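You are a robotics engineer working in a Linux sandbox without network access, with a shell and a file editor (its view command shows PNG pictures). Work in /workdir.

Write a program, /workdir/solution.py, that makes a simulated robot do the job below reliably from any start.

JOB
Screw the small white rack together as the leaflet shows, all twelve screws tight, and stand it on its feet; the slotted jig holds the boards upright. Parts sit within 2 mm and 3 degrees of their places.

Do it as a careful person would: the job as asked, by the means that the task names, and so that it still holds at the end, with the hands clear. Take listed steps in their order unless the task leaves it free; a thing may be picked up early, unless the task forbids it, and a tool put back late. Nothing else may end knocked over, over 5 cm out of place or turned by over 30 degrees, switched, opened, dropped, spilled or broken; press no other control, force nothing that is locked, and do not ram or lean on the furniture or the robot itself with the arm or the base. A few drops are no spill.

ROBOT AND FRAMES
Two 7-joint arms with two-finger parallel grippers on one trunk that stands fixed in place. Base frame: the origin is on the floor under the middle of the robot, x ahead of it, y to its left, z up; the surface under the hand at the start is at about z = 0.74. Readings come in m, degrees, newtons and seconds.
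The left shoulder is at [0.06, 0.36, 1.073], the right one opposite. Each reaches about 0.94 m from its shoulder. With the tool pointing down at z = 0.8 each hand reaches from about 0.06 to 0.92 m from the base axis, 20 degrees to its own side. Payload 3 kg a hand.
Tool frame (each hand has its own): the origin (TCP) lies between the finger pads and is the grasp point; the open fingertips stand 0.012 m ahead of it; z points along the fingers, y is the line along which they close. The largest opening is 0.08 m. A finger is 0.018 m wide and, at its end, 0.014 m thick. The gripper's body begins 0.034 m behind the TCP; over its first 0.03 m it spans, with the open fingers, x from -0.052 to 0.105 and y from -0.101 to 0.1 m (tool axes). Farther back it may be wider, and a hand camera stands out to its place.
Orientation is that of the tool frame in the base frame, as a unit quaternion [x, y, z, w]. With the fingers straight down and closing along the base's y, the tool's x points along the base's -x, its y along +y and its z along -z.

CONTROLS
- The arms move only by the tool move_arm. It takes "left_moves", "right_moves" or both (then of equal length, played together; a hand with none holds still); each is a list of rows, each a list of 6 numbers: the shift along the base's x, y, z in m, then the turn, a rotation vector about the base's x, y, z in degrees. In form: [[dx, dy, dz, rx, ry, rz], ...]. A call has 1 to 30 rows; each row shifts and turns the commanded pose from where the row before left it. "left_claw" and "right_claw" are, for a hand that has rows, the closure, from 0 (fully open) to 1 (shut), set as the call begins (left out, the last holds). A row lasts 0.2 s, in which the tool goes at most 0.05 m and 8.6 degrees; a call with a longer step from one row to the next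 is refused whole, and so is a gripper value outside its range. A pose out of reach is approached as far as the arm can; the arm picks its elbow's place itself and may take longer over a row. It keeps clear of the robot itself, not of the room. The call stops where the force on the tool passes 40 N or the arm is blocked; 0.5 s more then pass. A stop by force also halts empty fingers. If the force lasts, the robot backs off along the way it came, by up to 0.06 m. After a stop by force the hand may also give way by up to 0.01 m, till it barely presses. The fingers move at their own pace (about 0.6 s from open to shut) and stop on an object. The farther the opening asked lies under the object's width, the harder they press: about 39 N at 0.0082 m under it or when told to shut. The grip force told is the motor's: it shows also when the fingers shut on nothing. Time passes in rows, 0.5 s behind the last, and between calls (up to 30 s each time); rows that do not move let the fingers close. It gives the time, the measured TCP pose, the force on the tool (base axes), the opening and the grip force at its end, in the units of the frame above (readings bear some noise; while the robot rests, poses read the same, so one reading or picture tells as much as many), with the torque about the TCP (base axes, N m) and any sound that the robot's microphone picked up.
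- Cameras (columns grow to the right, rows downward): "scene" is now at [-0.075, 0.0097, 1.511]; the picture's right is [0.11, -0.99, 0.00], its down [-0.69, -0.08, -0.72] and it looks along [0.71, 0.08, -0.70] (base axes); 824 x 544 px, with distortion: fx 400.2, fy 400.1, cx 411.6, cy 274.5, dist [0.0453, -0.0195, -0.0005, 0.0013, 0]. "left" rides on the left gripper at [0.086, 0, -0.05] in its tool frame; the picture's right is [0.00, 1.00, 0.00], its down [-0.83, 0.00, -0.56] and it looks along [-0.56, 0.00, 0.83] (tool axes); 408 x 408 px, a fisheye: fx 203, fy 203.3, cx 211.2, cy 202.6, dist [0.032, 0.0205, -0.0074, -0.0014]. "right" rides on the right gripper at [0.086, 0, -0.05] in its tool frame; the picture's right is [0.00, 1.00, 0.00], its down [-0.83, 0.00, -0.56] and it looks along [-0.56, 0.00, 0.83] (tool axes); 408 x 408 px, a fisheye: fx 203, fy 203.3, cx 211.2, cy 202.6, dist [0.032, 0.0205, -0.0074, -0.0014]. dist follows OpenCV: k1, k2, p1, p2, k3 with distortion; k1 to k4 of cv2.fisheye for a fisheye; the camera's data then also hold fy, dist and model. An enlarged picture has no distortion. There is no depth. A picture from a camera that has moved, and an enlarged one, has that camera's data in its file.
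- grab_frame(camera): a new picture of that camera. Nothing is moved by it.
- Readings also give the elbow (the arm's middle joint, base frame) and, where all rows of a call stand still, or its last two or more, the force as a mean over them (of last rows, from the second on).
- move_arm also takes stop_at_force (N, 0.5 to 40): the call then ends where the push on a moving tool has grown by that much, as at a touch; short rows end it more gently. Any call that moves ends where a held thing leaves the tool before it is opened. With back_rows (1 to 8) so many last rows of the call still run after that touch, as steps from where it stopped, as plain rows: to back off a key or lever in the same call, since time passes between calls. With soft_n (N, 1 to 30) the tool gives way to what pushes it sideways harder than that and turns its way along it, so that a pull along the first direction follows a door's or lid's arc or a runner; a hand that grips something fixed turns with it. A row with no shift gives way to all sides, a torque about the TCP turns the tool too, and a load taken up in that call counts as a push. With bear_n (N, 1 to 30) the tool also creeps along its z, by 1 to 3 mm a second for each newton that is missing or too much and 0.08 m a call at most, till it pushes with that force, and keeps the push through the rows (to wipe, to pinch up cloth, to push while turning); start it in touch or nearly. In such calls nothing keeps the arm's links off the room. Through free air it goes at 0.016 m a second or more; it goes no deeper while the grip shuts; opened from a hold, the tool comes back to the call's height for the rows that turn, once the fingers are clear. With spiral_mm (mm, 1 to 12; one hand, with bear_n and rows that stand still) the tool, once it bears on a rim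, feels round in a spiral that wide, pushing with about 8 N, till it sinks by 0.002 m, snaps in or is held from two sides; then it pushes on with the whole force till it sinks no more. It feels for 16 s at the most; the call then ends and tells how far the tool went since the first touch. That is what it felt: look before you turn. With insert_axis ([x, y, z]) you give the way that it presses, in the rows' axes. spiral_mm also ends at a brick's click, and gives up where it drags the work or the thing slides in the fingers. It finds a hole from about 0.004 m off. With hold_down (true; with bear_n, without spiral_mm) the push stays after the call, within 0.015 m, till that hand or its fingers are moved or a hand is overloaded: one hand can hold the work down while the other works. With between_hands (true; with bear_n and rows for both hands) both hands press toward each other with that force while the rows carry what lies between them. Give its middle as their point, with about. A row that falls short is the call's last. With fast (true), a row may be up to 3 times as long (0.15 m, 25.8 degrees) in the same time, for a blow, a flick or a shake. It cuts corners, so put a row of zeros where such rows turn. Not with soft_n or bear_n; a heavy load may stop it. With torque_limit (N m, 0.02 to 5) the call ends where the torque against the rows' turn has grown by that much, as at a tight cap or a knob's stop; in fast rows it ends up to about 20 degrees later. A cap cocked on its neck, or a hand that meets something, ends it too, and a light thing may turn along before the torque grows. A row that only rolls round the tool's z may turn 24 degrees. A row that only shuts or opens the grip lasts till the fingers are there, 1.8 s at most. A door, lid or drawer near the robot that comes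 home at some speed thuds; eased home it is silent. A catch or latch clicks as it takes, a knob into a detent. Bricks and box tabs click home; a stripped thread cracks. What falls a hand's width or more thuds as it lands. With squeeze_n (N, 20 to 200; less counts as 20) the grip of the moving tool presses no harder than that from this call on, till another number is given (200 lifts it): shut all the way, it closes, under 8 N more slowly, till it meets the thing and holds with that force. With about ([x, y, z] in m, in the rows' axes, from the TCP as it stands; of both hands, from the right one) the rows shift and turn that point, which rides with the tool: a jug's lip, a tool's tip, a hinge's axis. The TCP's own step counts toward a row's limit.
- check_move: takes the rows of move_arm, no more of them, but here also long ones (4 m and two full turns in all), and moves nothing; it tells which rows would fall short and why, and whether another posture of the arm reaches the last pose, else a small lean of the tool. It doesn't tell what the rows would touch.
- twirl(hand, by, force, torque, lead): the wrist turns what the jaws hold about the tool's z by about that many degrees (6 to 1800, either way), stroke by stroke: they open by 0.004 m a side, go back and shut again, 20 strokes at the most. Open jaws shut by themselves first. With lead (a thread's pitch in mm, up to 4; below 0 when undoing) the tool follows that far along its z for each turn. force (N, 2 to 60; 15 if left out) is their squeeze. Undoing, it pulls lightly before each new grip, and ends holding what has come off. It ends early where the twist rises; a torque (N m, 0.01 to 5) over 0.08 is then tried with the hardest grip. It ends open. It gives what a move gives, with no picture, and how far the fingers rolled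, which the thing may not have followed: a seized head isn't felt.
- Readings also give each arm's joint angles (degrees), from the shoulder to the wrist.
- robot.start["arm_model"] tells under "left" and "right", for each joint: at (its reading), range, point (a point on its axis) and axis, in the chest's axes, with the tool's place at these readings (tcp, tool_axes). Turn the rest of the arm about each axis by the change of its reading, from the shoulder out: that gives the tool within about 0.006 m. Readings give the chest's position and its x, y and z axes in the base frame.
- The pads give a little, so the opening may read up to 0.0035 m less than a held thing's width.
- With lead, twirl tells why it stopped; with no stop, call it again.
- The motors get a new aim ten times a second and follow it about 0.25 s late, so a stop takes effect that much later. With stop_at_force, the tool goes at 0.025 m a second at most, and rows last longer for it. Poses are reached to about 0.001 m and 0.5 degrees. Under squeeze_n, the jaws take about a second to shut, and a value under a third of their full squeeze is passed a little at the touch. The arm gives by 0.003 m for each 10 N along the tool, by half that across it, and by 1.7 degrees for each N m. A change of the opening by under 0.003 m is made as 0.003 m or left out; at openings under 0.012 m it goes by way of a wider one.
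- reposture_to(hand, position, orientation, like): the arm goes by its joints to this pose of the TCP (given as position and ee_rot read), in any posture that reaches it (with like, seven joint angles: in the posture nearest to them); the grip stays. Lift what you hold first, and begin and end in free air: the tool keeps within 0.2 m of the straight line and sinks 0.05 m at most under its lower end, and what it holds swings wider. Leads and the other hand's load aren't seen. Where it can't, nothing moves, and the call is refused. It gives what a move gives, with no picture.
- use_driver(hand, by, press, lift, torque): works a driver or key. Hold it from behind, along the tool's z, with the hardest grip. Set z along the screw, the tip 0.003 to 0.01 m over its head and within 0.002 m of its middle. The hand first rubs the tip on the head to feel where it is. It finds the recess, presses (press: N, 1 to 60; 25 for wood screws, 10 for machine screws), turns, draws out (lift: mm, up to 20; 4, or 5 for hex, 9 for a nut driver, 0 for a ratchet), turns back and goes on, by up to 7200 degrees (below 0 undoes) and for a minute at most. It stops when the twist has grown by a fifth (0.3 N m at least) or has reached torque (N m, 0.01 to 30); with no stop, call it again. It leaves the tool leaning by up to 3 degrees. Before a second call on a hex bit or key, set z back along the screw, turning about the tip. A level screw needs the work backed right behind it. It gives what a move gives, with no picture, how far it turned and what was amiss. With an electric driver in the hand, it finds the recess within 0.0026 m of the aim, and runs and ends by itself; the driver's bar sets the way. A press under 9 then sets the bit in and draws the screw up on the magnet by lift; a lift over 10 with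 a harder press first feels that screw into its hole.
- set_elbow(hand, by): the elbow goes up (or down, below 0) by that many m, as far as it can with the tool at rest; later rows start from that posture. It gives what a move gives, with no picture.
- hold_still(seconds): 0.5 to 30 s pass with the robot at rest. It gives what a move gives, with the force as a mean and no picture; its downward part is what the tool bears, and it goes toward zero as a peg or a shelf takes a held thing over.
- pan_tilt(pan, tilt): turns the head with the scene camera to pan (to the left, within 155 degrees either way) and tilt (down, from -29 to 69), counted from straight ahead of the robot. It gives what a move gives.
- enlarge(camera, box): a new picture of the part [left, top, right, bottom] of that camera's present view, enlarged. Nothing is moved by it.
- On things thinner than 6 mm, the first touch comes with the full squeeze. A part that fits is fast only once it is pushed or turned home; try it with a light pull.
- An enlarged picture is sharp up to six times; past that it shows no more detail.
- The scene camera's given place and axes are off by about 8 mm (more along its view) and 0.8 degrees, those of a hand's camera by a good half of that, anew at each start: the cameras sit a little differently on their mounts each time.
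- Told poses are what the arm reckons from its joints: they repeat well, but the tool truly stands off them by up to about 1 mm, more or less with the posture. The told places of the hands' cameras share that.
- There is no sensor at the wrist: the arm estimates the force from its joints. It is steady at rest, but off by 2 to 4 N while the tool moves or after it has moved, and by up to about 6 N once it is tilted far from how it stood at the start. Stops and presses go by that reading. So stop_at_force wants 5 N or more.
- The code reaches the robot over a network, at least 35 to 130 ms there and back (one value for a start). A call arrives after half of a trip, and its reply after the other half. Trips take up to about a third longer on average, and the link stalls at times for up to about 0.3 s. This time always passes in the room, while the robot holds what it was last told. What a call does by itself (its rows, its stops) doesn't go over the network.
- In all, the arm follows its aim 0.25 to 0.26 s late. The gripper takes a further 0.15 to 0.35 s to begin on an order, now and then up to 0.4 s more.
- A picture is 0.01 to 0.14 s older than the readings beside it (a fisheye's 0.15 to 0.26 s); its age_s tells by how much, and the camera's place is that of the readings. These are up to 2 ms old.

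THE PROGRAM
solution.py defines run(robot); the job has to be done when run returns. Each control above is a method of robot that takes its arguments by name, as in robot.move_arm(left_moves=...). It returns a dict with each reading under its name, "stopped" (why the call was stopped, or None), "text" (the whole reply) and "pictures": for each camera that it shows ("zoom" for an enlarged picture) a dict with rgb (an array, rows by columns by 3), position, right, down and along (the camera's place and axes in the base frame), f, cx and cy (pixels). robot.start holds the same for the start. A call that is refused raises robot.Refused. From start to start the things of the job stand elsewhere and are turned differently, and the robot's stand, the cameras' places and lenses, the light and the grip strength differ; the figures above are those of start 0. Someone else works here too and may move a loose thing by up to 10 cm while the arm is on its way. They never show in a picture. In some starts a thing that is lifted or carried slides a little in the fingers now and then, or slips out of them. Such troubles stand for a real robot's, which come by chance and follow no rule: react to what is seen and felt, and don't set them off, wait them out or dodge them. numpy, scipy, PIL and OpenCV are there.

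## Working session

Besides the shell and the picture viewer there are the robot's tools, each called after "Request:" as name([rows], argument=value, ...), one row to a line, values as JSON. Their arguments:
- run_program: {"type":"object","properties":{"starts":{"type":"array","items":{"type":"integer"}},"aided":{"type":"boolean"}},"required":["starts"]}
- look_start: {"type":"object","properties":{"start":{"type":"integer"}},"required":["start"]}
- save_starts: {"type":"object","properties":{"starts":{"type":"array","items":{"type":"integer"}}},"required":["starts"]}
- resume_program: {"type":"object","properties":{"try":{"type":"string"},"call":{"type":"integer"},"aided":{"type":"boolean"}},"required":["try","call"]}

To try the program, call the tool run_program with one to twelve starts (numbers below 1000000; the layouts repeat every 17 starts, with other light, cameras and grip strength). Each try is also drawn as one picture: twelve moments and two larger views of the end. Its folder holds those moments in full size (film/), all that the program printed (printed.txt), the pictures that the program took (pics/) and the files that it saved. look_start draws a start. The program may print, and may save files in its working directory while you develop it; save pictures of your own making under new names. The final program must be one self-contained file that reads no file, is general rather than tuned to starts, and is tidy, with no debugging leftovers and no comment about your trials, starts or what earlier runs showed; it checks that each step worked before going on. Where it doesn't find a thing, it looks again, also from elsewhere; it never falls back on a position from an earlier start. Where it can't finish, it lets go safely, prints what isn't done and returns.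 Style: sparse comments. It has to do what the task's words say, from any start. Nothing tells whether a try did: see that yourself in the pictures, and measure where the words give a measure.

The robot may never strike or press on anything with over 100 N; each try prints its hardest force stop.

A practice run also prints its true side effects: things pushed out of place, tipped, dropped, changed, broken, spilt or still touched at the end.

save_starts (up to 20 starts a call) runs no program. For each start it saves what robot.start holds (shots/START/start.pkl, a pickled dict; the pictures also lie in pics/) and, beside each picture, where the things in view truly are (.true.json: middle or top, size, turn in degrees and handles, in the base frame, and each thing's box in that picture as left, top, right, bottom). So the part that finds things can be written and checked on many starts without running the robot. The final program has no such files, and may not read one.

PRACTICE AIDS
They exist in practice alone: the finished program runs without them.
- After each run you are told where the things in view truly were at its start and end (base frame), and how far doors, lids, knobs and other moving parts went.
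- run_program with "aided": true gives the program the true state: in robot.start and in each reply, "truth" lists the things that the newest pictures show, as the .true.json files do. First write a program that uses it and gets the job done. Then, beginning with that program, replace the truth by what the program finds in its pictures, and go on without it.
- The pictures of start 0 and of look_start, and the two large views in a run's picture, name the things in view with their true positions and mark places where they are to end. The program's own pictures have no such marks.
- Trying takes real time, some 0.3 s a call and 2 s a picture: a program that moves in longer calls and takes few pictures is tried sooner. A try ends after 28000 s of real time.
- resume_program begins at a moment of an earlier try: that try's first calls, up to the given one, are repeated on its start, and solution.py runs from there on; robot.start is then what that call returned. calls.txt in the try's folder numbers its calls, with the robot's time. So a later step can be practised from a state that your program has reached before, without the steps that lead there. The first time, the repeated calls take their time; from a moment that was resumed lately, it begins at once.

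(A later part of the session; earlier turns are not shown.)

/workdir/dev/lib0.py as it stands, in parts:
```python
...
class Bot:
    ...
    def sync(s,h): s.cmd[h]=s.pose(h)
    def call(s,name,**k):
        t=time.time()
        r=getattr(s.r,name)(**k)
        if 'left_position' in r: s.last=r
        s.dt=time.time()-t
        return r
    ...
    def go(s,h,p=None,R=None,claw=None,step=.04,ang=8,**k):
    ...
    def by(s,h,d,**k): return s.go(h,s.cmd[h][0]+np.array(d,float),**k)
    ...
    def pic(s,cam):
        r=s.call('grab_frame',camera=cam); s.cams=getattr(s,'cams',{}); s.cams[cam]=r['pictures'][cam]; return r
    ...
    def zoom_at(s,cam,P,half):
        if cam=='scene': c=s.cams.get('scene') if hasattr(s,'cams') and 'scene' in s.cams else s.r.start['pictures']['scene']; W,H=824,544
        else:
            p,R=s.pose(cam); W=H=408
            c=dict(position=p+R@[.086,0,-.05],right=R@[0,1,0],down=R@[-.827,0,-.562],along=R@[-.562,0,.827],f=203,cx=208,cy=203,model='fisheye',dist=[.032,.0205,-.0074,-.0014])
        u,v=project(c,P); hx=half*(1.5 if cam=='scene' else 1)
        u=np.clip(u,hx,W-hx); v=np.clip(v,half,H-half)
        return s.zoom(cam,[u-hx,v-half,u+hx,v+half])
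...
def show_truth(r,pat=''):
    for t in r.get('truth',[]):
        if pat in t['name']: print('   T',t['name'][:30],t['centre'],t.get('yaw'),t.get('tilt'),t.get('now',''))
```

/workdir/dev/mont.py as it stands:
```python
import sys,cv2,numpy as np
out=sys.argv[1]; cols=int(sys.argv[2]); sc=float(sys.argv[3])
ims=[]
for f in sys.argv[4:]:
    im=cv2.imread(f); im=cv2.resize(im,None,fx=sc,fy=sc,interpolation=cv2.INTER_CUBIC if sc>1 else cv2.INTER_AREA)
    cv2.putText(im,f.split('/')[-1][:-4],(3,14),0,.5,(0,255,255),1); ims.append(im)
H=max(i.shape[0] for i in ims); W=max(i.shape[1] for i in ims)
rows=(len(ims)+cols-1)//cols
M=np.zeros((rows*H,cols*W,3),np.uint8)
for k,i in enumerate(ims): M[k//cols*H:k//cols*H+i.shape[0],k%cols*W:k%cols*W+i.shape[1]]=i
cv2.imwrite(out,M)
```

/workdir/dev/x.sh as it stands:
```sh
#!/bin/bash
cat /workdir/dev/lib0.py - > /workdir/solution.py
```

View /tmp/m.png

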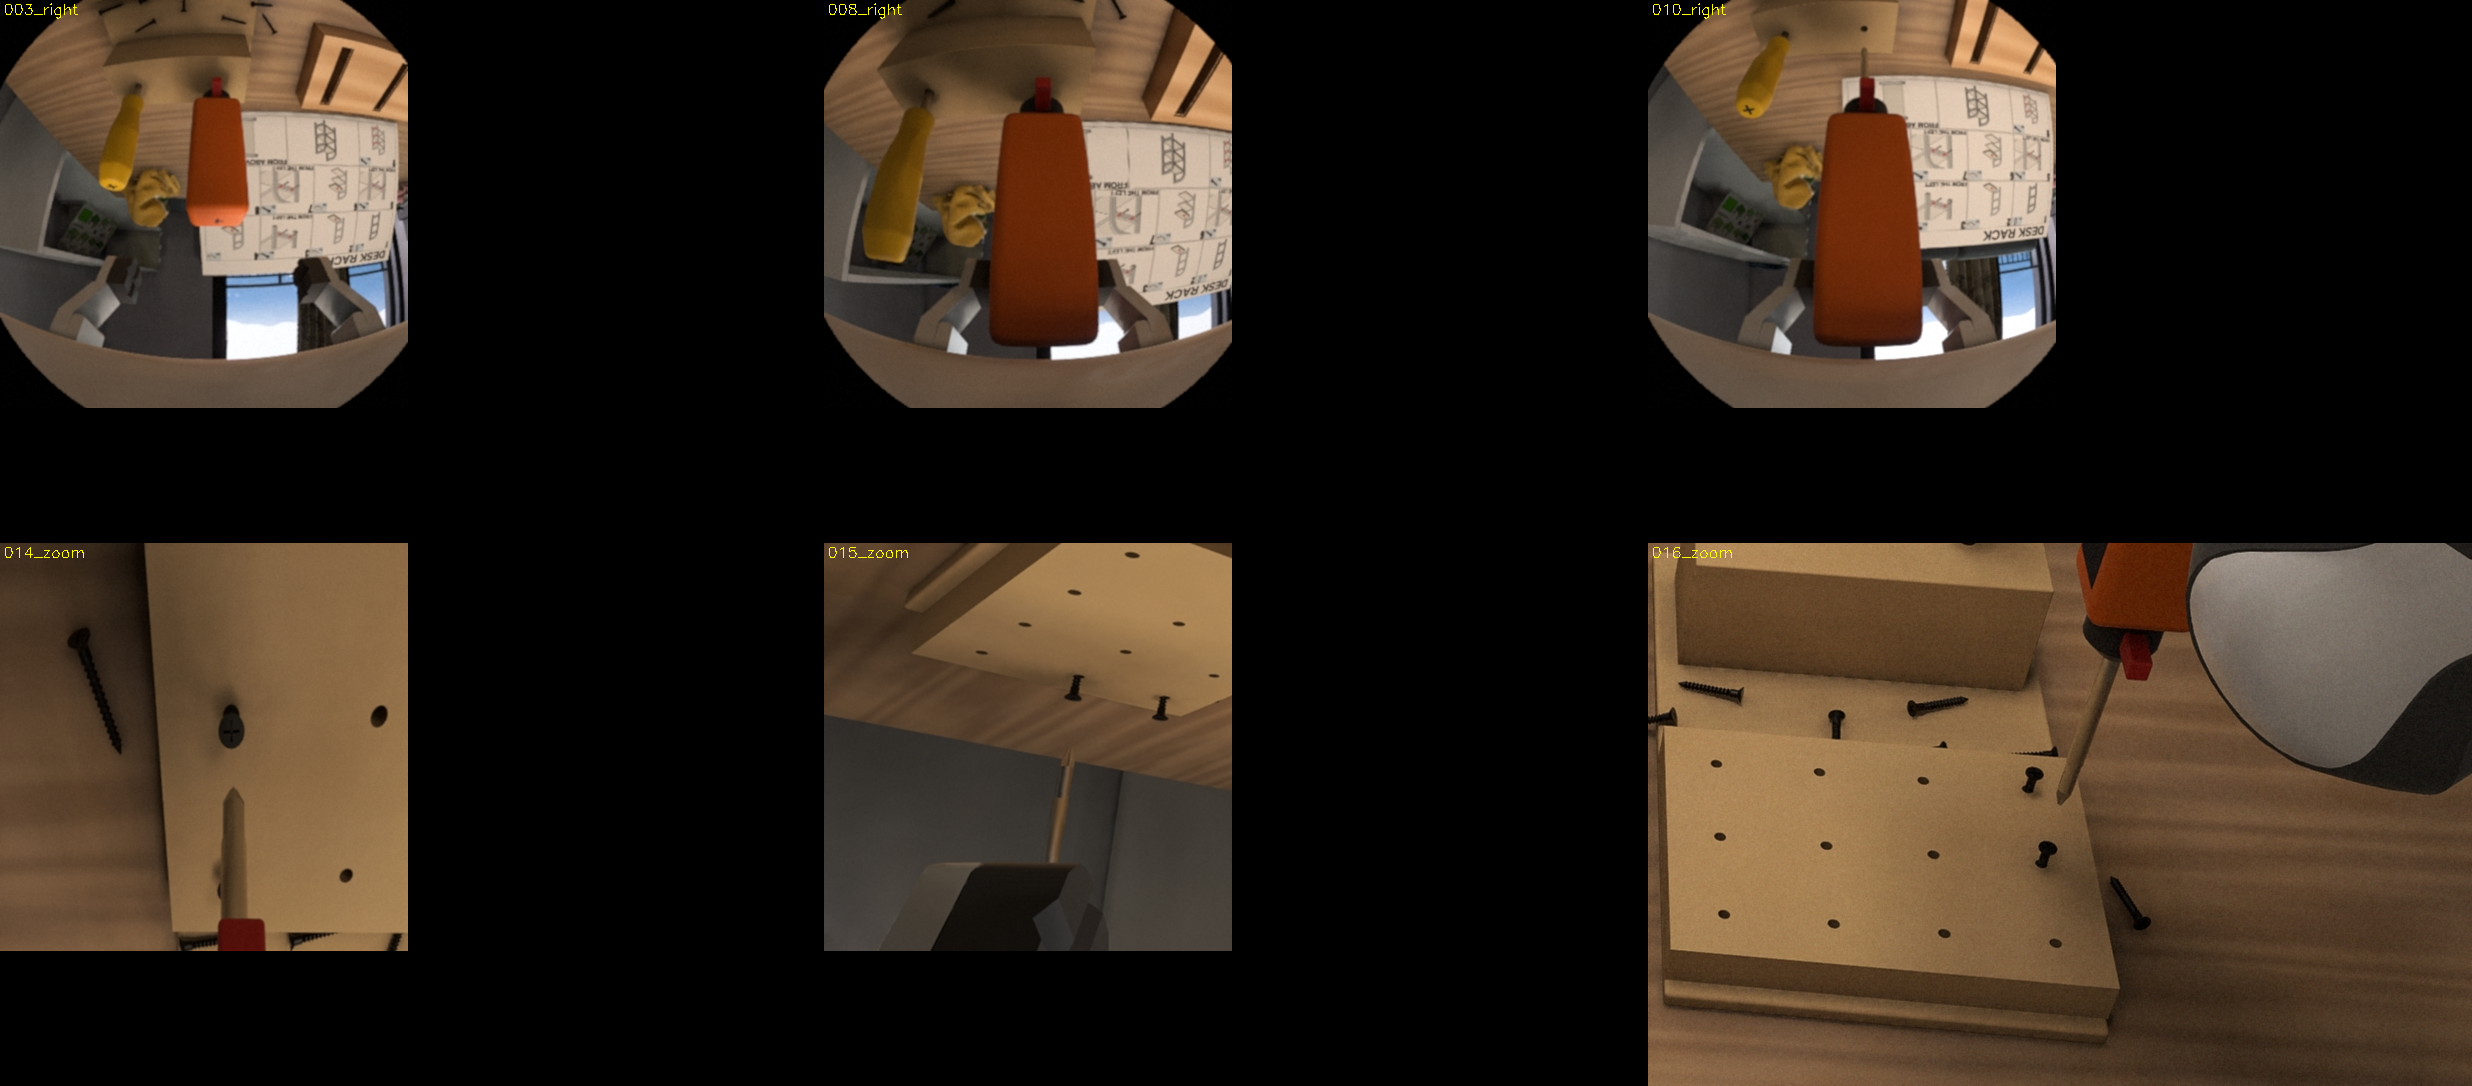

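```bash
cd /workdir/dev; head -14 ../runs/004_start0/calls.txt | tail -6; cat >> lib0.py <<'EOF'
def brief(r,h):
    return [l.replace(h+'_','') for l in r['text'].split('\n') if not l.startswith(('left' if h=='right' else 'right','chest','head',h+'_elbow',h+' joints',h+'_joint'))]
EOF
./x.sh <<'EOF'
def run(robot):
    b=Bot(robot)
    b.go('right',[.6575,-.2683,.985])
    r=b.zoom_at('right',[.659,-.268,.785],34); show_truth(r,'electric')
    b.go('right',[.6575,-.2683,.965],stop_at_force=5,step=.002)
    r=b.zoom_at('right',[.659,-.268,.785],34); show_truth(r,'electric')
    for f in (5,10,15,25):
        r=b.call('move_arm',right_moves=[[0]*6]*10,bear_n=f,insert_axis=[0,0,-1]); print(f,brief(r,'right'))
        r=b.zoom_at('right',[.659,-.268,.785],34); show_truth(r,'electric'); print([t for t in r['truth'] if t['name']=='black screw' and t['tilt']<30 and t['centre'][0]<.68])
    b.sync('right')
    b.by('right',[0,0,.05],step=.005)
    r=b.zoom_at('right',[.659,-.268,.81],34); show_truth(r,'electric')
    r=b.zoom_at('left',[.659,-.268,.80],34)
EOF
```

```text
9 11.3 s grab_frame
10 12.9 s hold_still
11 15.4 s move_arm
12 15.4 s enlarge
13 15.5 s enlarge
14 15.6 s enlarge
```

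Request:
resume_program(try="004_start0", call=11, aided=true)

```text
start 0: the program ran to its end; ended at 32 s after 15 calls; force stops 0; side effects: dr power is still touched; picture: runs/005_start0/film.png
truly, at the start (base frame, m): small ladder frame middle [0.645, 0.1, 0.747], turned -90.0 degrees; small shelf board middle [0.732, 0.559, 0.795], turned 3.0 degrees; small shelf board middle [0.735, 0.509, 0.795], turned 3.0 degrees; small shelf board middle [0.738, 0.459, 0.795], turned 3.0 degrees; small ladder frame middle [0.725, 0.346, 0.765], turned 174.0 degrees; electric cross screwdriver middle [0.822, -0.156, 0.901], turned -90.0 degrees; cross screwdriver middle [0.824, -0.245, 0.843], turned -90.0 degrees; way bar (green end pushed in: it drives in; red: o middle [0.817, -0.156, 0.85], slid to 0.005 (shut -0.005, open 0.005); screw holder middle [0.73, -0.2, 0.775], turned -90.0 degrees; electric cross screwdriver shaft middle [0.823, -0.155, 0.797], turned to -0.1 degrees (shut 0.0, open 360.0); shelf board insert middle [0.74, 0.434, 0.755], turned -87.0 degrees; slotted jig middle [0.81, 0.103, 0.76], turned -85.0 degrees
truly, at the end (base frame, m): small ladder frame middle [0.645, 0.1, 0.747], turned -90.0 degrees; small shelf board middle [0.732, 0.559, 0.795], turned 3.0 degrees; small shelf board middle [0.735, 0.509, 0.795], turned 3.0 degrees; small shelf board middle [0.738, 0.459, 0.795], turned 3.0 degrees; small ladder frame middle [0.725, 0.346, 0.765], turned 174.0 degrees; black screw middle [0.666, -0.31, 0.743], turned -44.0 degrees; black screw middle [0.739, -0.224, 0.751], turned 44.0 degrees; black screw middle [0.774, -0.093, 0.743], turned -80.0 degrees; black screw middle [0.665, -0.085, 0.743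], turned -32.0 degrees; black screw middle [0.772, -0.135, 0.751], turned 16.0 degrees; black screw middle [0.711, -0.084, 0.743], turned -89.0 degrees; black screw middle [0.66, -0.268, 0.763], turned -54.0 degrees; black screw middle [0.751, -0.104, 0.747], turned 124.0 degrees; black screw middle [0.743, -0.274, 0.751], turned 36.0 degrees; black screw middle [0.745, -0.191, 0.751], turned 116.0 degrees; black screw middle [0.704, -0.268, 0.763], turned -91.0 degrees
truly, parts that move: way bar (green end pushed in: it drives in; red: o slides from -5 (shut) to 5 (open) mm: 5 at the start, 5 to 5 on the way, 5 at the end; electric cross screwdriver shaft turns from 0 (shut) to 360 (open) degrees: -0.1 at the start, -3184.1 to -0.1 on the way, -3184.1 at the end
r [0.659, -0.268, 0.929] -90.0 0 
   T electric cross screwdriver sha [0.659, -0.268, 0.825] None None -0.1
5 ['t: 21.1', 'position: [0.6574, -0.2678, 0.974]', 'ee_rot: [0.001, 0.953, 0.001, 0.302]', 'ft_force: [0.8, -1.3, 0.3]', 'mean force: [0.22, -1.99, 1.61]', 'wrist_torque: [0.19, 0.21, 0.13]', 'grip_width: 0.042', 'finger_force: 38.9']
   T electric cross screwdriver [0.658, -0.268, 0.929] -90.0 1 
   T electric cross screwdriver sha [0.659, -0.267, 0.825] None None -0.1
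[{'name': 'black screw', 'centre': [0.66, -0.267, 0.763], 'size': [0.008, 0.008, 0.03], 'yaw': -86.0, 'tilt': 0, 'foot_top_z': [0.748, 0.778]}]
10 ['t: 23.8', 'position: [0.6575, -0.2683, 0.9739]', 'ee_rot: [0.001, 0.953, 0.001, 0.303]', 'ft_force: [0.2, -2.6, 8.3]', 'mean force: [0.09, -2.23, 6.72]', 'wrist_torque: [0.03, 0.02, 0.2]', 'grip_width: 0.042', 'finger_force: 38.9']
   T electric cross screwdriver [0.659, -0.268, 0.928] -90.0 1 
   T electric cross screwdriver sha [0.66, -0.268, 0.825] None None -314.4
[{'name': 'black screw', 'centre': [0.66, -0.267, 0.763], 'size': [0.008, 0.008, 0.03], 'yaw': -40.0, 'tilt': 2, 'foot_top_z': [0.748, 0.778]}]
15 ['t: 26.4', 'position: [0.6575, -0.2676, 0.9737]', 'ee_rot: [-0.001, 0.952, 0.001, 0.306]', 'ft_force: [0.3, -3.2, 13.9]', 'mean force: [-0.31, -2.35, 11.24]', 'wrist_torque: [-0.29, -0.32, 0.16]', 'grip_width: 0.042', 'finger_force: 39.0']
   T electric cross screwdriver [0.659, -0.268, 0.928] -90.0 1 
   T electric cross screwdriver sha [0.66, -0.268, 0.825] None None -1099.3
[{'name': 'black screw', 'centre': [0.66, -0.267, 0.763], 'size': [0.008, 0.008, 0.03], 'yaw': -105.0, 'tilt': 4, 'foot_top_z': [0.748, 0.778]}]
25 ['t: 29.0', 'position: [0.6579, -0.2668, 0.9733]', 'ee_rot: [-0.001, 0.951, 0.001, 0.308]', 'ft_force: [3.4, -4.0, 18.2]', 'mean force: [-0.43, -3.25, 20.99]', 'wrist_torque: [-0.04, -0.4, 0.13]', 'grip_width: 0.042', 'finger_force: 39.1']
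   T electric cross screwdriver [0.659, -0.267, 0.928] -90.0 0 
   T electric cross screwdriver sha [0.66, -0.266, 0.825] None None -2763.5
[{'name': 'black screw', 'centre': [0.66, -0.267, 0.763], 'size': [0.008, 0.008, 0.03], 'yaw': 30.0, 'tilt': 4, 'foot_top_z': [0.748, 0.778]}]
right t=31.8 aim [ 0.6579 -0.2668  1.0233] err [ -0.6  -1.4 -13. ] F [0.5, -2.2, -3.6] w 0.042 38.6 q [12.7, 5.4, -7.0, 134.9, -28.9, 5.6, 33.9] None 7.6s []
   T electric cross screwdriver [0.657, -0.268, 0.966] -90.0 0 
   T electric cross screwdriver sha [0.657, -0.268, 0.862] None None -3184.1
```

```bash
cd /workdir/dev; ./x.sh <<'EOF'
def run(robot):
    b=Bot(robot); t0=time.time()
    print('wall',t0)
    b.go('right',[.55,-.1,1.0]); b.go('left',[.5,.2,1.0])
    b.call('set_elbow',hand='right',by=0.1)
    for pan in (-60,60):
        b.call('pan_tilt',pan=pan,tilt=40); r=b.pic('scene'); 
        print([(t['name'][:20],t['centre'],t.get('size')) for t in r['truth'] if abs(t['centre'][1])>.58 or t['centre'][0]<.5])
    print('wall',time.time(),time.time()-t0)
EOF
```

```text
(no output)
```

Request:
run_program(starts=[6,3,16,7], aided=true)

```text
start 6: the program ran to its end; ended at 9 s after 7 calls; force stops 0; side effects: none; picture: runs/006_start6/film.png
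truly, at the start (base frame, m): small ladder frame middle [0.672, 0.048, 0.747], turned -90.0 degrees; small shelf board middle [0.767, 0.519, 0.795], turned 4.0 degrees; small shelf board middle [0.771, 0.47, 0.795], turned 4.0 degrees; small shelf board middle [0.774, 0.42, 0.795], turned 4.0 degrees; small ladder frame middle [0.781, 0.313, 0.765], turned 4.0 degrees; black screw middle [0.627, -0.35, 0.743], turned 177.0 degrees; cross screwdriver middle [0.874, -0.295, 0.843], turned -90.0 degrees; screw holder middle [0.78, -0.25, 0.775], turned -90.0 degrees; electric cross screwdriver middle [0.872, -0.206, 0.901], turned -90.0 degrees; way bar (green end pushed in: it drives in; red: o middle [0.867, -0.206, 0.85], slid to 0.005 (shut -0.005, open 0.005); shelf board insert middle [0.775, 0.395, 0.755], turned -86.0 degrees; desk fan speed dial middle [0.35, -0.745, 0.997], turned to 0.0 degrees (shut 0.0, open 120.0); slotted jig middle [0.851, 0.052, 0.76], turned -86.0 degrees
truly, at the end (base frame, m): small ladder frame middle [0.672, 0.048, 0.747], turned -90.0 degrees; small shelf board middle [0.767, 0.519, 0.795], turned 4.0 degrees; small shelf board middle [0.771, 0.47, 0.795], turned 4.0 degrees; small shelf board middle [0.774, 0.42, 0.795], turned 4.0 degrees; small ladder frame middle [0.781, 0.313, 0.765], turned 4.0 degrees; black screw middle [0.627, -0.35, 0.743], turned 177.0 degrees; electric cross screwdriver middle [0.872, -0.206, 0.901], turned -90.0 degrees; way bar (green end pushed in: it drives in; red: o middle [0.867, -0.206, 0.85], slid to 0.005 (shut -0.005, open 0.005); screw holder middle [0.78, -0.25, 0.775], turned -90.0 degrees; cross screwdriver middle [0.874, -0.295, 0.843], turned -90.0 degrees; slotted jig middle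 [0.851, 0.052, 0.76], turned -86.0 degrees; shelf board insert middle [0.775, 0.395, 0.755], turned -86.0 degrees
truly, parts that move: way bar (green end pushed in: it drives in; red: o slides from -5 (shut) to 5 (open) mm: 5 at the start, 5 to 5 on the way, 5 at the end; desk fan speed dial turns from 0 (shut) to 120 (open) degrees: 0 at the start, 0 to 0 on the way, 0 at the end
wall 1798809329.8020718
right t=2.2 aim [ 0.55 -0.1   1.  ] err [-0.5  0.1  0.3] F [-0.9, 0.3, 1.4] w 0.0799 0.1 q [11.4, 5.9, 16.9, 122.4, -2.3, 52.0, 29.7] None 1.1s []
left t=3.4 aim [0.5 0.2 1. ] err [-0.6 -0.2 -0.8] F [1.6, -0.6, 0.8] w 0.0799 0.0 q [13.0, -8.3, 7.0, 139.6, 1.3, 48.6, 19.0] None 0.6s []
[]
[]
wall 1798809336.8255854 7.0235137939453125

start 3: the program ran to its end; ended at 9 s after 7 calls; force stops 1, the hardest at 56 N; side effects: none; picture: runs/006_start3/film.png
truly, at the start (base frame, m): small ladder frame middle [0.645, -0.05, 0.747], turned -90.0 degrees; small shelf board middle [0.717, 0.403, 0.795], turned 0.0 degrees; small shelf board middle [0.717, 0.353, 0.795], turned 0.0 degrees; small shelf board middle [0.717, 0.303, 0.795], turned 0.0 degrees; small ladder frame middle [0.716, 0.196, 0.765], turned 0.0 degrees; black screw middle [0.605, -0.467, 0.743], turned -171.0 degrees; electric cross screwdriver middle [0.822, -0.306, 0.901], turned -90.0 degrees; slotted jig middle [0.797, -0.038, 0.76], turned -90.0 degrees; cross screwdriver middle [0.824, -0.395, 0.843], turned -90.0 degrees; way bar (green end pushed in: it drives in; red: o middle [0.817, -0.306, 0.85], slid to 0.005 (shut -0.005, open 0.005); screw holder middle [0.73, -0.35, 0.775], turned -90.0 degrees; shelf board insert middle [0.717, 0.278, 0.755], turned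 -90.0 degrees
truly, at the end (base frame, m): small ladder frame middle [0.645, -0.05, 0.747], turned -90.0 degrees; small shelf board middle [0.717, 0.403, 0.795], turned 0.0 degrees; small shelf board middle [0.717, 0.353, 0.795], turned 0.0 degrees; small shelf board middle [0.717, 0.303, 0.795], turned 0.0 degrees; small ladder frame middle [0.716, 0.196, 0.765], turned 0.0 degrees; black screw middle [0.605, -0.467, 0.743], turned -171.0 degrees; shelf board insert middle [0.717, 0.278, 0.755], turned -90.0 degrees; electric cross screwdriver middle [0.822, -0.306, 0.901], turned -90.0 degrees; way bar (green end pushed in: it drives in; red: o middle [0.817, -0.306, 0.85], slid to 0.005 (shut -0.005, open 0.005); slotted jig middle [0.797, -0.038, 0.76], turned -90.0 degrees; screw holder middle [0.73, -0.35, 0.775], turned -90.0 degrees; cross screwdriver middle [0.824, -0.395, 0.843], turned -90.0 degrees
truly, parts that move: way bar (green end pushed in: it drives in; red: o slides from -5 (shut) to 5 (open) mm: 5 at the start, 5 to 5 on the way, 5 at the end
wall 1798809328.0343752
right t=2.1 aim [ 0.55 -0.1   1.  ] err [ -3.5 -35.1   6.3] F [-0.5, -1.0, 0.5] w 0.0799 0.0 q [10.3, 1.2, 13.6, 127.9, 4.6, 48.8, 20.5] stopped in row 7 (left hand): the force on the tool passed its limit at 56 N (the readings are from after the stop) (hand on the other arm); the commanded pose is now the measured one 1.1s []
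left t=3.7 aim [0.5 0.2 1. ] err [ 9.  19.9 -4.4] F [0.5, 0.8, 0.1] w 0.0799 0.1 q [17.2, -7.4, -0.2, 139.2, 1.4, 48.2, 17.8] None 0.8s []
[]
[]
wall 1798809334.95917 6.924795150756836

start 16: the program ran to its end; ended at 9 s after 7 calls; force stops 0; side effects: none; picture: runs/006_start16/film.png
truly, at the start (base frame, m): small ladder frame middle [0.597, -0.078, 0.747], turned -92.0 degrees; small shelf board middle [0.736, 0.413, 0.795], turned -2.0 degrees; small shelf board middle [0.734, 0.363, 0.795], turned -2.0 degrees; small shelf board middle [0.733, 0.313, 0.795], turned -2.0 degrees; small ladder frame middle [0.75, 0.189, 0.765], turned 171.0 degrees; black screw middle [0.591, -0.468, 0.743], turned 136.0 degrees; electric cross screwdriver middle [0.822, -0.306, 0.901], turned -90.0 degrees; cross screwdriver middle [0.824, -0.395, 0.843], turned -90.0 degrees; screw holder middle [0.73, -0.35, 0.775], turned -90.0 degrees; way bar (green end pushed in: it drives in; red: o middle [0.817, -0.306, 0.85], slid to 0.005 (shut -0.005, open 0.005); shelf board insert middle [0.732, 0.288, 0.755], turned -92.0 degrees; slotted jig middle [0.782, -0.052, 0.76], turned -93.0 degrees
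truly, at the end (base frame, m): small ladder frame middle [0.597, -0.078, 0.747], turned -92.0 degrees; small shelf board middle [0.736, 0.413, 0.795], turned -2.0 degrees; small shelf board middle [0.734, 0.363, 0.795], turned -2.0 degrees; small shelf board middle [0.733, 0.313, 0.795], turned -2.0 degrees; small ladder frame middle [0.75, 0.189, 0.765], turned 171.0 degrees; black screw middle [0.591, -0.468, 0.743], turned 136.0 degrees; slotted jig middle [0.782, -0.052, 0.76], turned -93.0 degrees; electric cross screwdriver middle [0.822, -0.306, 0.901], turned -90.0 degrees; shelf board insert middle [0.732, 0.288, 0.755], turned -92.0 degrees; way bar (green end pushed in: it drives in; red: o middle [0.817, -0.306, 0.85], slid to 0.005 (shut -0.005, open 0.005); screw holder middle [0.73, -0.35, 0.775], turned -90.0 degrees; cross screwdriver middle [0.824, -0.395, 0.843], turned -90.0 degrees
truly, parts that move: way bar (green end pushed in: it drives in; red: o slides from -5 (shut) to 5 (open) mm: 5 at the start, 5 to 5 on the way, 5 at the end; electric cross screwdriver shaft turns from 0 (shut) to 360 (open) degrees: -0.1 at the start, -0.1 to -0.1 on the way, -0.1 at the end
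wall 1798809329.836899
right t=2.9 aim [ 0.55 -0.1   1.  ] err [ 0.3 -0.6 -0.2] F [0.3, 0.1, 2.3] w 0.0799 0.0 q [10.5, 6.0, 17.7, 122.4, -2.3, 51.8, 29.5] None 1.4s []
left t=4.1 aim [0.5 0.2 1. ] err [ 0.4 -0.2  0. ] F [0.8, 0.0, 1.3] w 0.0799 0.1 q [18.0, -8.2, 2.0, 139.4, 0.5, 48.7, 19.6] None 0.6s []
[]
[]
wall 1798809337.0677195 7.230820655822754

start 7: the program ran to its end; ended at 9 s after 7 calls; force stops 0; side effects: none; picture: runs/006_start7/film.png
truly, at the start (base frame, m): small ladder frame middle [0.722, 0.014, 0.747], turned 79.0 degrees; small shelf board middle [0.842, 0.465, 0.795], turned -2.0 degrees; small shelf board middle [0.84, 0.415, 0.795], turned -2.0 degrees; small shelf board middle [0.838, 0.365, 0.795], turned -2.0 degrees; small ladder frame middle [0.876, 0.261, 0.765], turned -177.0 degrees; electric cross screwdriver middle [0.922, -0.256, 0.901], turned -90.0 degrees; screw holder middle [0.83, -0.3, 0.775], turned -90.0 degrees
truly, at the end (base frame, m): small ladder frame middle [0.722, 0.014, 0.747], turned 79.0 degrees; small shelf board middle [0.842, 0.465, 0.795], turned -2.0 degrees; small shelf board middle [0.84, 0.415, 0.795], turned -2.0 degrees; small shelf board middle [0.838, 0.365, 0.795], turned -2.0 degrees; small ladder frame middle [0.876, 0.261, 0.765], turned -177.0 degrees; electric cross screwdriver middle [0.922, -0.256, 0.901], turned -90.0 degrees; way bar (green end pushed in: it drives in; red: o middle [0.917, -0.256, 0.85], slid to 0.005 (shut -0.005, open 0.005); screw holder middle [0.83, -0.3, 0.775], turned -90.0 degrees; slotted jig middle [0.89, 0.005, 0.76], turned -89.0 degrees; shelf board insert middle [0.838, 0.34, 0.755], turned -92.0 degrees
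truly, parts that move: way bar (green end pushed in: it drives in; red: o slides from -5 (shut) to 5 (open) mm: 5 at the start, 5 to 5 on the way, 5 at the end
wall 1798809329.2110298
right t=2.4 aim [ 0.55 -0.1   1.  ] err [-0.4 -1.1 -0.1] F [-0.2, -0.7, 0.6] w 0.08 0.0 q [12.6, 5.8, 15.5, 122.6, -1.9, 51.7, 29.3] None 1.1s []
left t=3.6 aim [0.5 0.2 1. ] err [-0.3  0.3 -0.1] F [0.1, 0.0, 1.9] w 0.08 0.0 q [16.3, -8.3, 3.6, 139.5, 0.7, 48.7, 19.4] None 0.6s []
[]
[]
wall 1798809336.42706 7.216030120849609
```

```bash
cd /workdir; grep -h wall runs/00[6-9]*/printed.txt; python3 dev/mont.py /tmp/m.png 2 .8 $(ls runs/00[6-9]*/pics/*scene.png | grep -v -e 000_ )
```

```text
wall 1798809329.836899
wall 1798809337.0677195 7.230820655822754
wall 1798809328.0343752
wall 1798809334.95917 6.924795150756836
wall 1798809329.8020718
wall 1798809336.8255854 7.0235137939453125
wall 1798809329.2110298
wall 1798809336.42706 7.216030120849609
```

View /tmp/m.png

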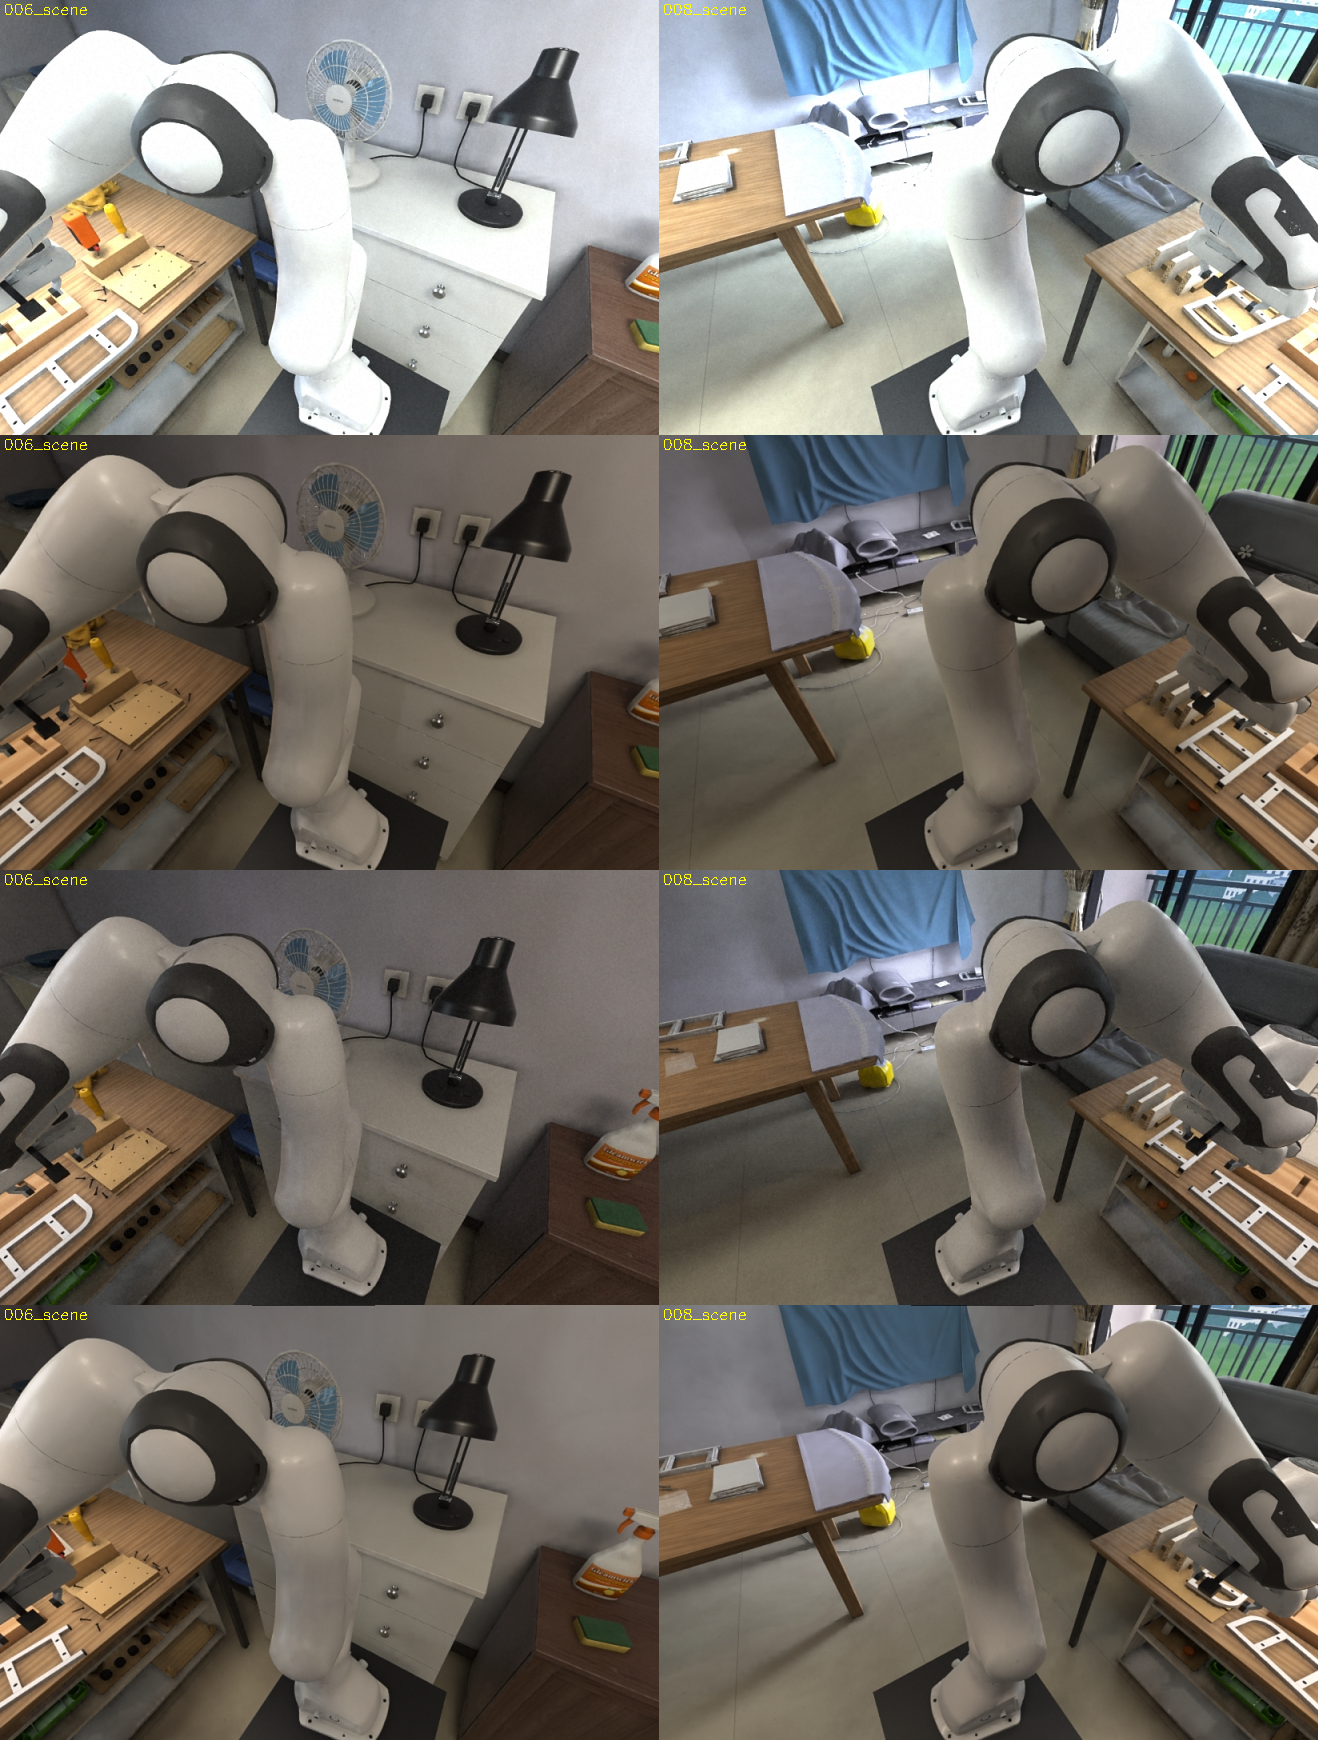

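```bash
cd /workdir/dev; cat > /tmp/a.py <<'EOF'
import pickle,numpy as np
from scipy.spatial.transform import Rotation as Rot
np.set_printoptions(precision=4,suppress=True,linewidth=150)
for s in (0,7):
  st=pickle.load(open(f'/workdir/shots/{s}/start.pkl','rb'))
  for h in('left','right'):
    m=st['arm_model'][h]; P=np.array(m['point']+[m['tcp']]); A=np.array(m['axis']+m['tool_axes'])
    for j in range(7):
        R=Rot.from_rotvec(-np.radians(m['at'][j])*A[j]/np.linalg.norm(A[j])).as_matrix()
        P[j+1:]=(P[j+1:]-P[j])@R.T+P[j]; A[j+1:]=A[j+1:]@R.T
    print(h); print(np.c_[P,A[:8]]); print(A[7:].ravel())
print({k:(v if k!='rgb' else v.shape) for k,v in st['pictures']['left'].items()})
for s in range(17):
  st=pickle.load(open(f'/workdir/shots/{s}/start.pkl','rb')); p=st['pictures']
  print(s,p['scene']['rgb'].shape,p['scene']['f'],p['scene']['position'],p['left']['rgb'].shape,p['left']['f'],p['left']['cx'],p['left']['cy'],p['right']['f'],p['right']['cx'], p['left']['position']-st['left_position'],p['right']['position']-st['right_position'],p['left']['along'])
EOF
python3 /tmp/a.py
```

```text
left
[[ 0.06    0.36    0.      0.      0.     -1.    ]
 [ 0.06    0.36    0.      0.      1.      0.    ]
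 [ 0.06    0.36    0.316   0.     -0.     -1.    ]
 [ 0.1425  0.36    0.316   0.0001  1.     -0.    ]
 [ 0.0601  0.3601  0.7    -0.     -0.0001 -1.    ]
 [ 0.0601  0.3601  0.7     0.0002  1.     -0.0001]
 [-0.0279  0.3601  0.807  -0.     -0.0001 -1.    ]
 [-0.028   0.36    0.907   1.     -0.0001 -0.    ]]
[ 1.     -0.0001 -0.      0.0001  1.     -0.0001  0.      0.0001  1.    ]
right
[[ 0.06   -0.36    0.      0.      0.      1.    ]
 [ 0.06   -0.36    0.     -0.      1.      0.    ]
 [ 0.06   -0.36    0.316  -0.     -0.      1.    ]
 [ 0.1424 -0.36    0.316  -0.      1.     -0.    ]
 [ 0.0599 -0.36    0.7001 -0.0001  0.0001  1.    ]
 [ 0.0599 -0.36    0.7001 -0.0001  1.     -0.0001]
 [-0.0281 -0.36    0.807  -0.0002  0.      1.    ]
 [-0.0281 -0.3599  0.907   1.      0.0001  0.0002]]
[ 1.      0.0001  0.0002 -0.0001  1.     -0.     -0.0002  0.      1.    ]
left
[[ 0.06    0.36    0.      0.      0.     -1.    ]
 [ 0.06    0.36    0.      0.0001  1.      0.    ]
 [ 0.06    0.36    0.316  -0.     -0.     -1.    ]
 [ 0.1425  0.36    0.316   0.      1.     -0.    ]
 [ 0.06    0.36    0.7001  0.     -0.     -1.    ]
 [ 0.06    0.36    0.7001  0.0001  1.     -0.    ]
 [-0.028   0.36    0.807   0.     -0.0001 -1.    ]
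 [-0.028   0.3601  0.907   1.     -0.0002  0.    ]]
[ 1.     -0.0002  0.      0.0002  1.     -0.0001 -0.      0.0001  1.    ]
right
[[ 0.06   -0.36    0.      0.      0.      1.    ]
 [ 0.06   -0.36    0.      0.      1.      0.    ]
 [ 0.06   -0.36    0.316   0.0001  0.      1.    ]
 [ 0.1425 -0.36    0.316  -0.0001  1.     -0.    ]
 [ 0.06   -0.3599  0.6999  0.0001  0.0001  1.    ]
 [ 0.06   -0.3599  0.6999 -0.0001  1.     -0.    ]
 [-0.028  -0.36    0.8069 -0.      0.0001  1.    ]
 [-0.0281 -0.36    0.9069  1.      0.0001  0.    ]]
[ 1.      0.0001  0.     -0.0001  1.     -0.0001 -0.      0.0001  1.    ]
{'position': array([0.4595, 0.1594, 1.1206]), 'right': array([-0.0012,  1.    ,  0.0019]), 'down': array([ 0.8271, -0.0001,  0.5619]), 'along': array([ 0.5619,  0.0022, -0.8271]), 'f': 203.0, 'cx': 211.2, 'cy': 202.6, 'fy': 203.3, 'dist': array([ 0.032 ,  0.0205, -0.0074, -0.0014]), 'model': 'fisheye', 'age_s': 0.226, 'rgb': (408, 408, 3)}
0 (544, 824, 3) 400.2 [-0.075   0.0097  1.511 ] (408, 408, 3) 203.0 211.2 202.6 203.0 211.2 [-0.0859  0.0011  0.0508] [-0.0858 -0.0001  0.0506] [ 0.5616 -0.0001 -0.8274]
1 (544, 824, 3) 327.6 [-0.0743 -0.0003  1.5112] (408, 408, 3) 203.0 211.2 202.6 203.0 211.2 [-0.0872  0.0013  0.0509] [-0.0857  0.0005  0.0508] [ 0.5629 -0.0004 -0.8265]
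2 (544, 824, 3) 339.6 [-0.0728  0.0119  1.5136] (408, 408, 3) 203.0 211.2 202.6 203.0 211.2 [-0.0868  0.001   0.0506] [-0.0859  0.0004  0.051 ] [ 0.5634 -0.0008 -0.8261]
3 (544, 824, 3) 415.4 [-0.0747 -0.001   1.5105] (408, 408, 3) 203.0 211.2 202.6 203.0 211.2 [-0.0856 -0.0014  0.0507] [-0.0864 -0.0004  0.0505] [ 0.5632  0.0016 -0.8264]
4 (544, 824, 3) 321.6 [-0.0742 -0.0052  1.5116] (408, 408, 3) 203.0 211.2 202.6 203.0 211.2 [-0.0851 -0.0008  0.0508] [-0.0865 -0.0005  0.0505] [ 0.5627  0.0017 -0.8267]
5 (544, 824, 3) 332.2 [-0.068   0.0186  1.529 ] (408, 408, 3) 203.0 211.2 202.6 203.0 211.2 [-0.0865 -0.001   0.0506] [-0.0866 -0.0001  0.0508] [ 0.5642 -0.0003 -0.8257]
6 (544, 824, 3) 366.4 [-0.0751  0.0015  1.5099] (408, 408, 3) 203.0 211.2 202.6 203.0 211.2 [-0.0866  0.0011  0.0505] [-0.0859  0.0004  0.0507] [ 0.5617  0.0022 -0.8274]
7 (544, 824, 3) 377.9 [-0.0734 -0.0026  1.5129] (408, 408, 3) 203.0 211.2 202.6 203.0 211.2 [-0.0874 -0.0001  0.0509] [-0.0867  0.0003  0.0502] [ 0.5619  0.0022 -0.8271]
8 (544, 824, 3) 370.6 [-0.0762 -0.0016  1.5081] (408, 408, 3) 203.0 211.2 202.6 203.0 211.2 [-0.086   0.0014  0.0505] [-0.0859  0.      0.0505] [ 0.5639  0.0006 -0.8259]
9 (544, 824, 3) 317.7 [-0.074   0.0049  1.512 ] (408, 408, 3) 203.0 211.2 202.6 203.0 211.2 [-0.086  -0.0013  0.0507] [-0.0863 -0.0003  0.0506] [ 0.5614 -0.0001 -0.8276]
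10 (544, 824, 3) 401.5 [-0.075   0.0037  1.5102] (408, 408, 3) 203.0 211.2 202.6 203.0 211.2 [-0.0868 -0.0015  0.0509] [-0.0866  0.0001  0.0507] [ 0.5637  0.0007 -0.8259]
11 (544, 824, 3) 405.8 [-0.0702  0.0036  1.5088] (408, 408, 3) 203.0 211.2 202.6 203.0 211.2 [-0.0862 -0.0013  0.0505] [-0.0865 -0.0003  0.0507] [ 0.5632  0.0011 -0.8263]
12 (544, 824, 3) 321.4 [-0.0754  0.0057  1.5097] (408, 408, 3) 203.0 211.2 202.6 203.0 211.2 [-0.0859 -0.0011  0.0505] [-0.0866 -0.0006  0.0507] [ 0.5619 -0.0018 -0.8272]
13 (544, 824, 3) 317.9 [-0.0726  0.0032  1.5146] (408, 408, 3) 203.0 211.2 202.6 203.0 211.2 [-0.0853  0.0009  0.0507] [-0.0858  0.0001  0.0507] [ 0.561  -0.0006 -0.8278]
14 (544, 824, 3) 420.8 [-0.0746  0.006   1.511 ] (408, 408, 3) 203.0 211.2 202.6 203.0 211.2 [-0.0876  0.      0.051 ] [-0.0866  0.0005  0.0504] [ 0.5619  0.0006 -0.8272]
15 (544, 824, 3) 389.7 [-0.0761  0.0046  1.5085] (408, 408, 3) 203.0 211.2 202.6 203.0 211.2 [-0.0851  0.0009  0.0507] [-0.0859 -0.0002  0.0503] [ 0.5619  0.0024 -0.8272]
16 (544, 824, 3) 394.9 [-0.0757 -0.0005  1.5091] (408, 408, 3) 203.0 211.2 202.6 203.0 211.2 [-0.0864 -0.0009  0.0507] [-0.0867  0.0001  0.0506] [ 0.5631 -0.0017 -0.8264]
```

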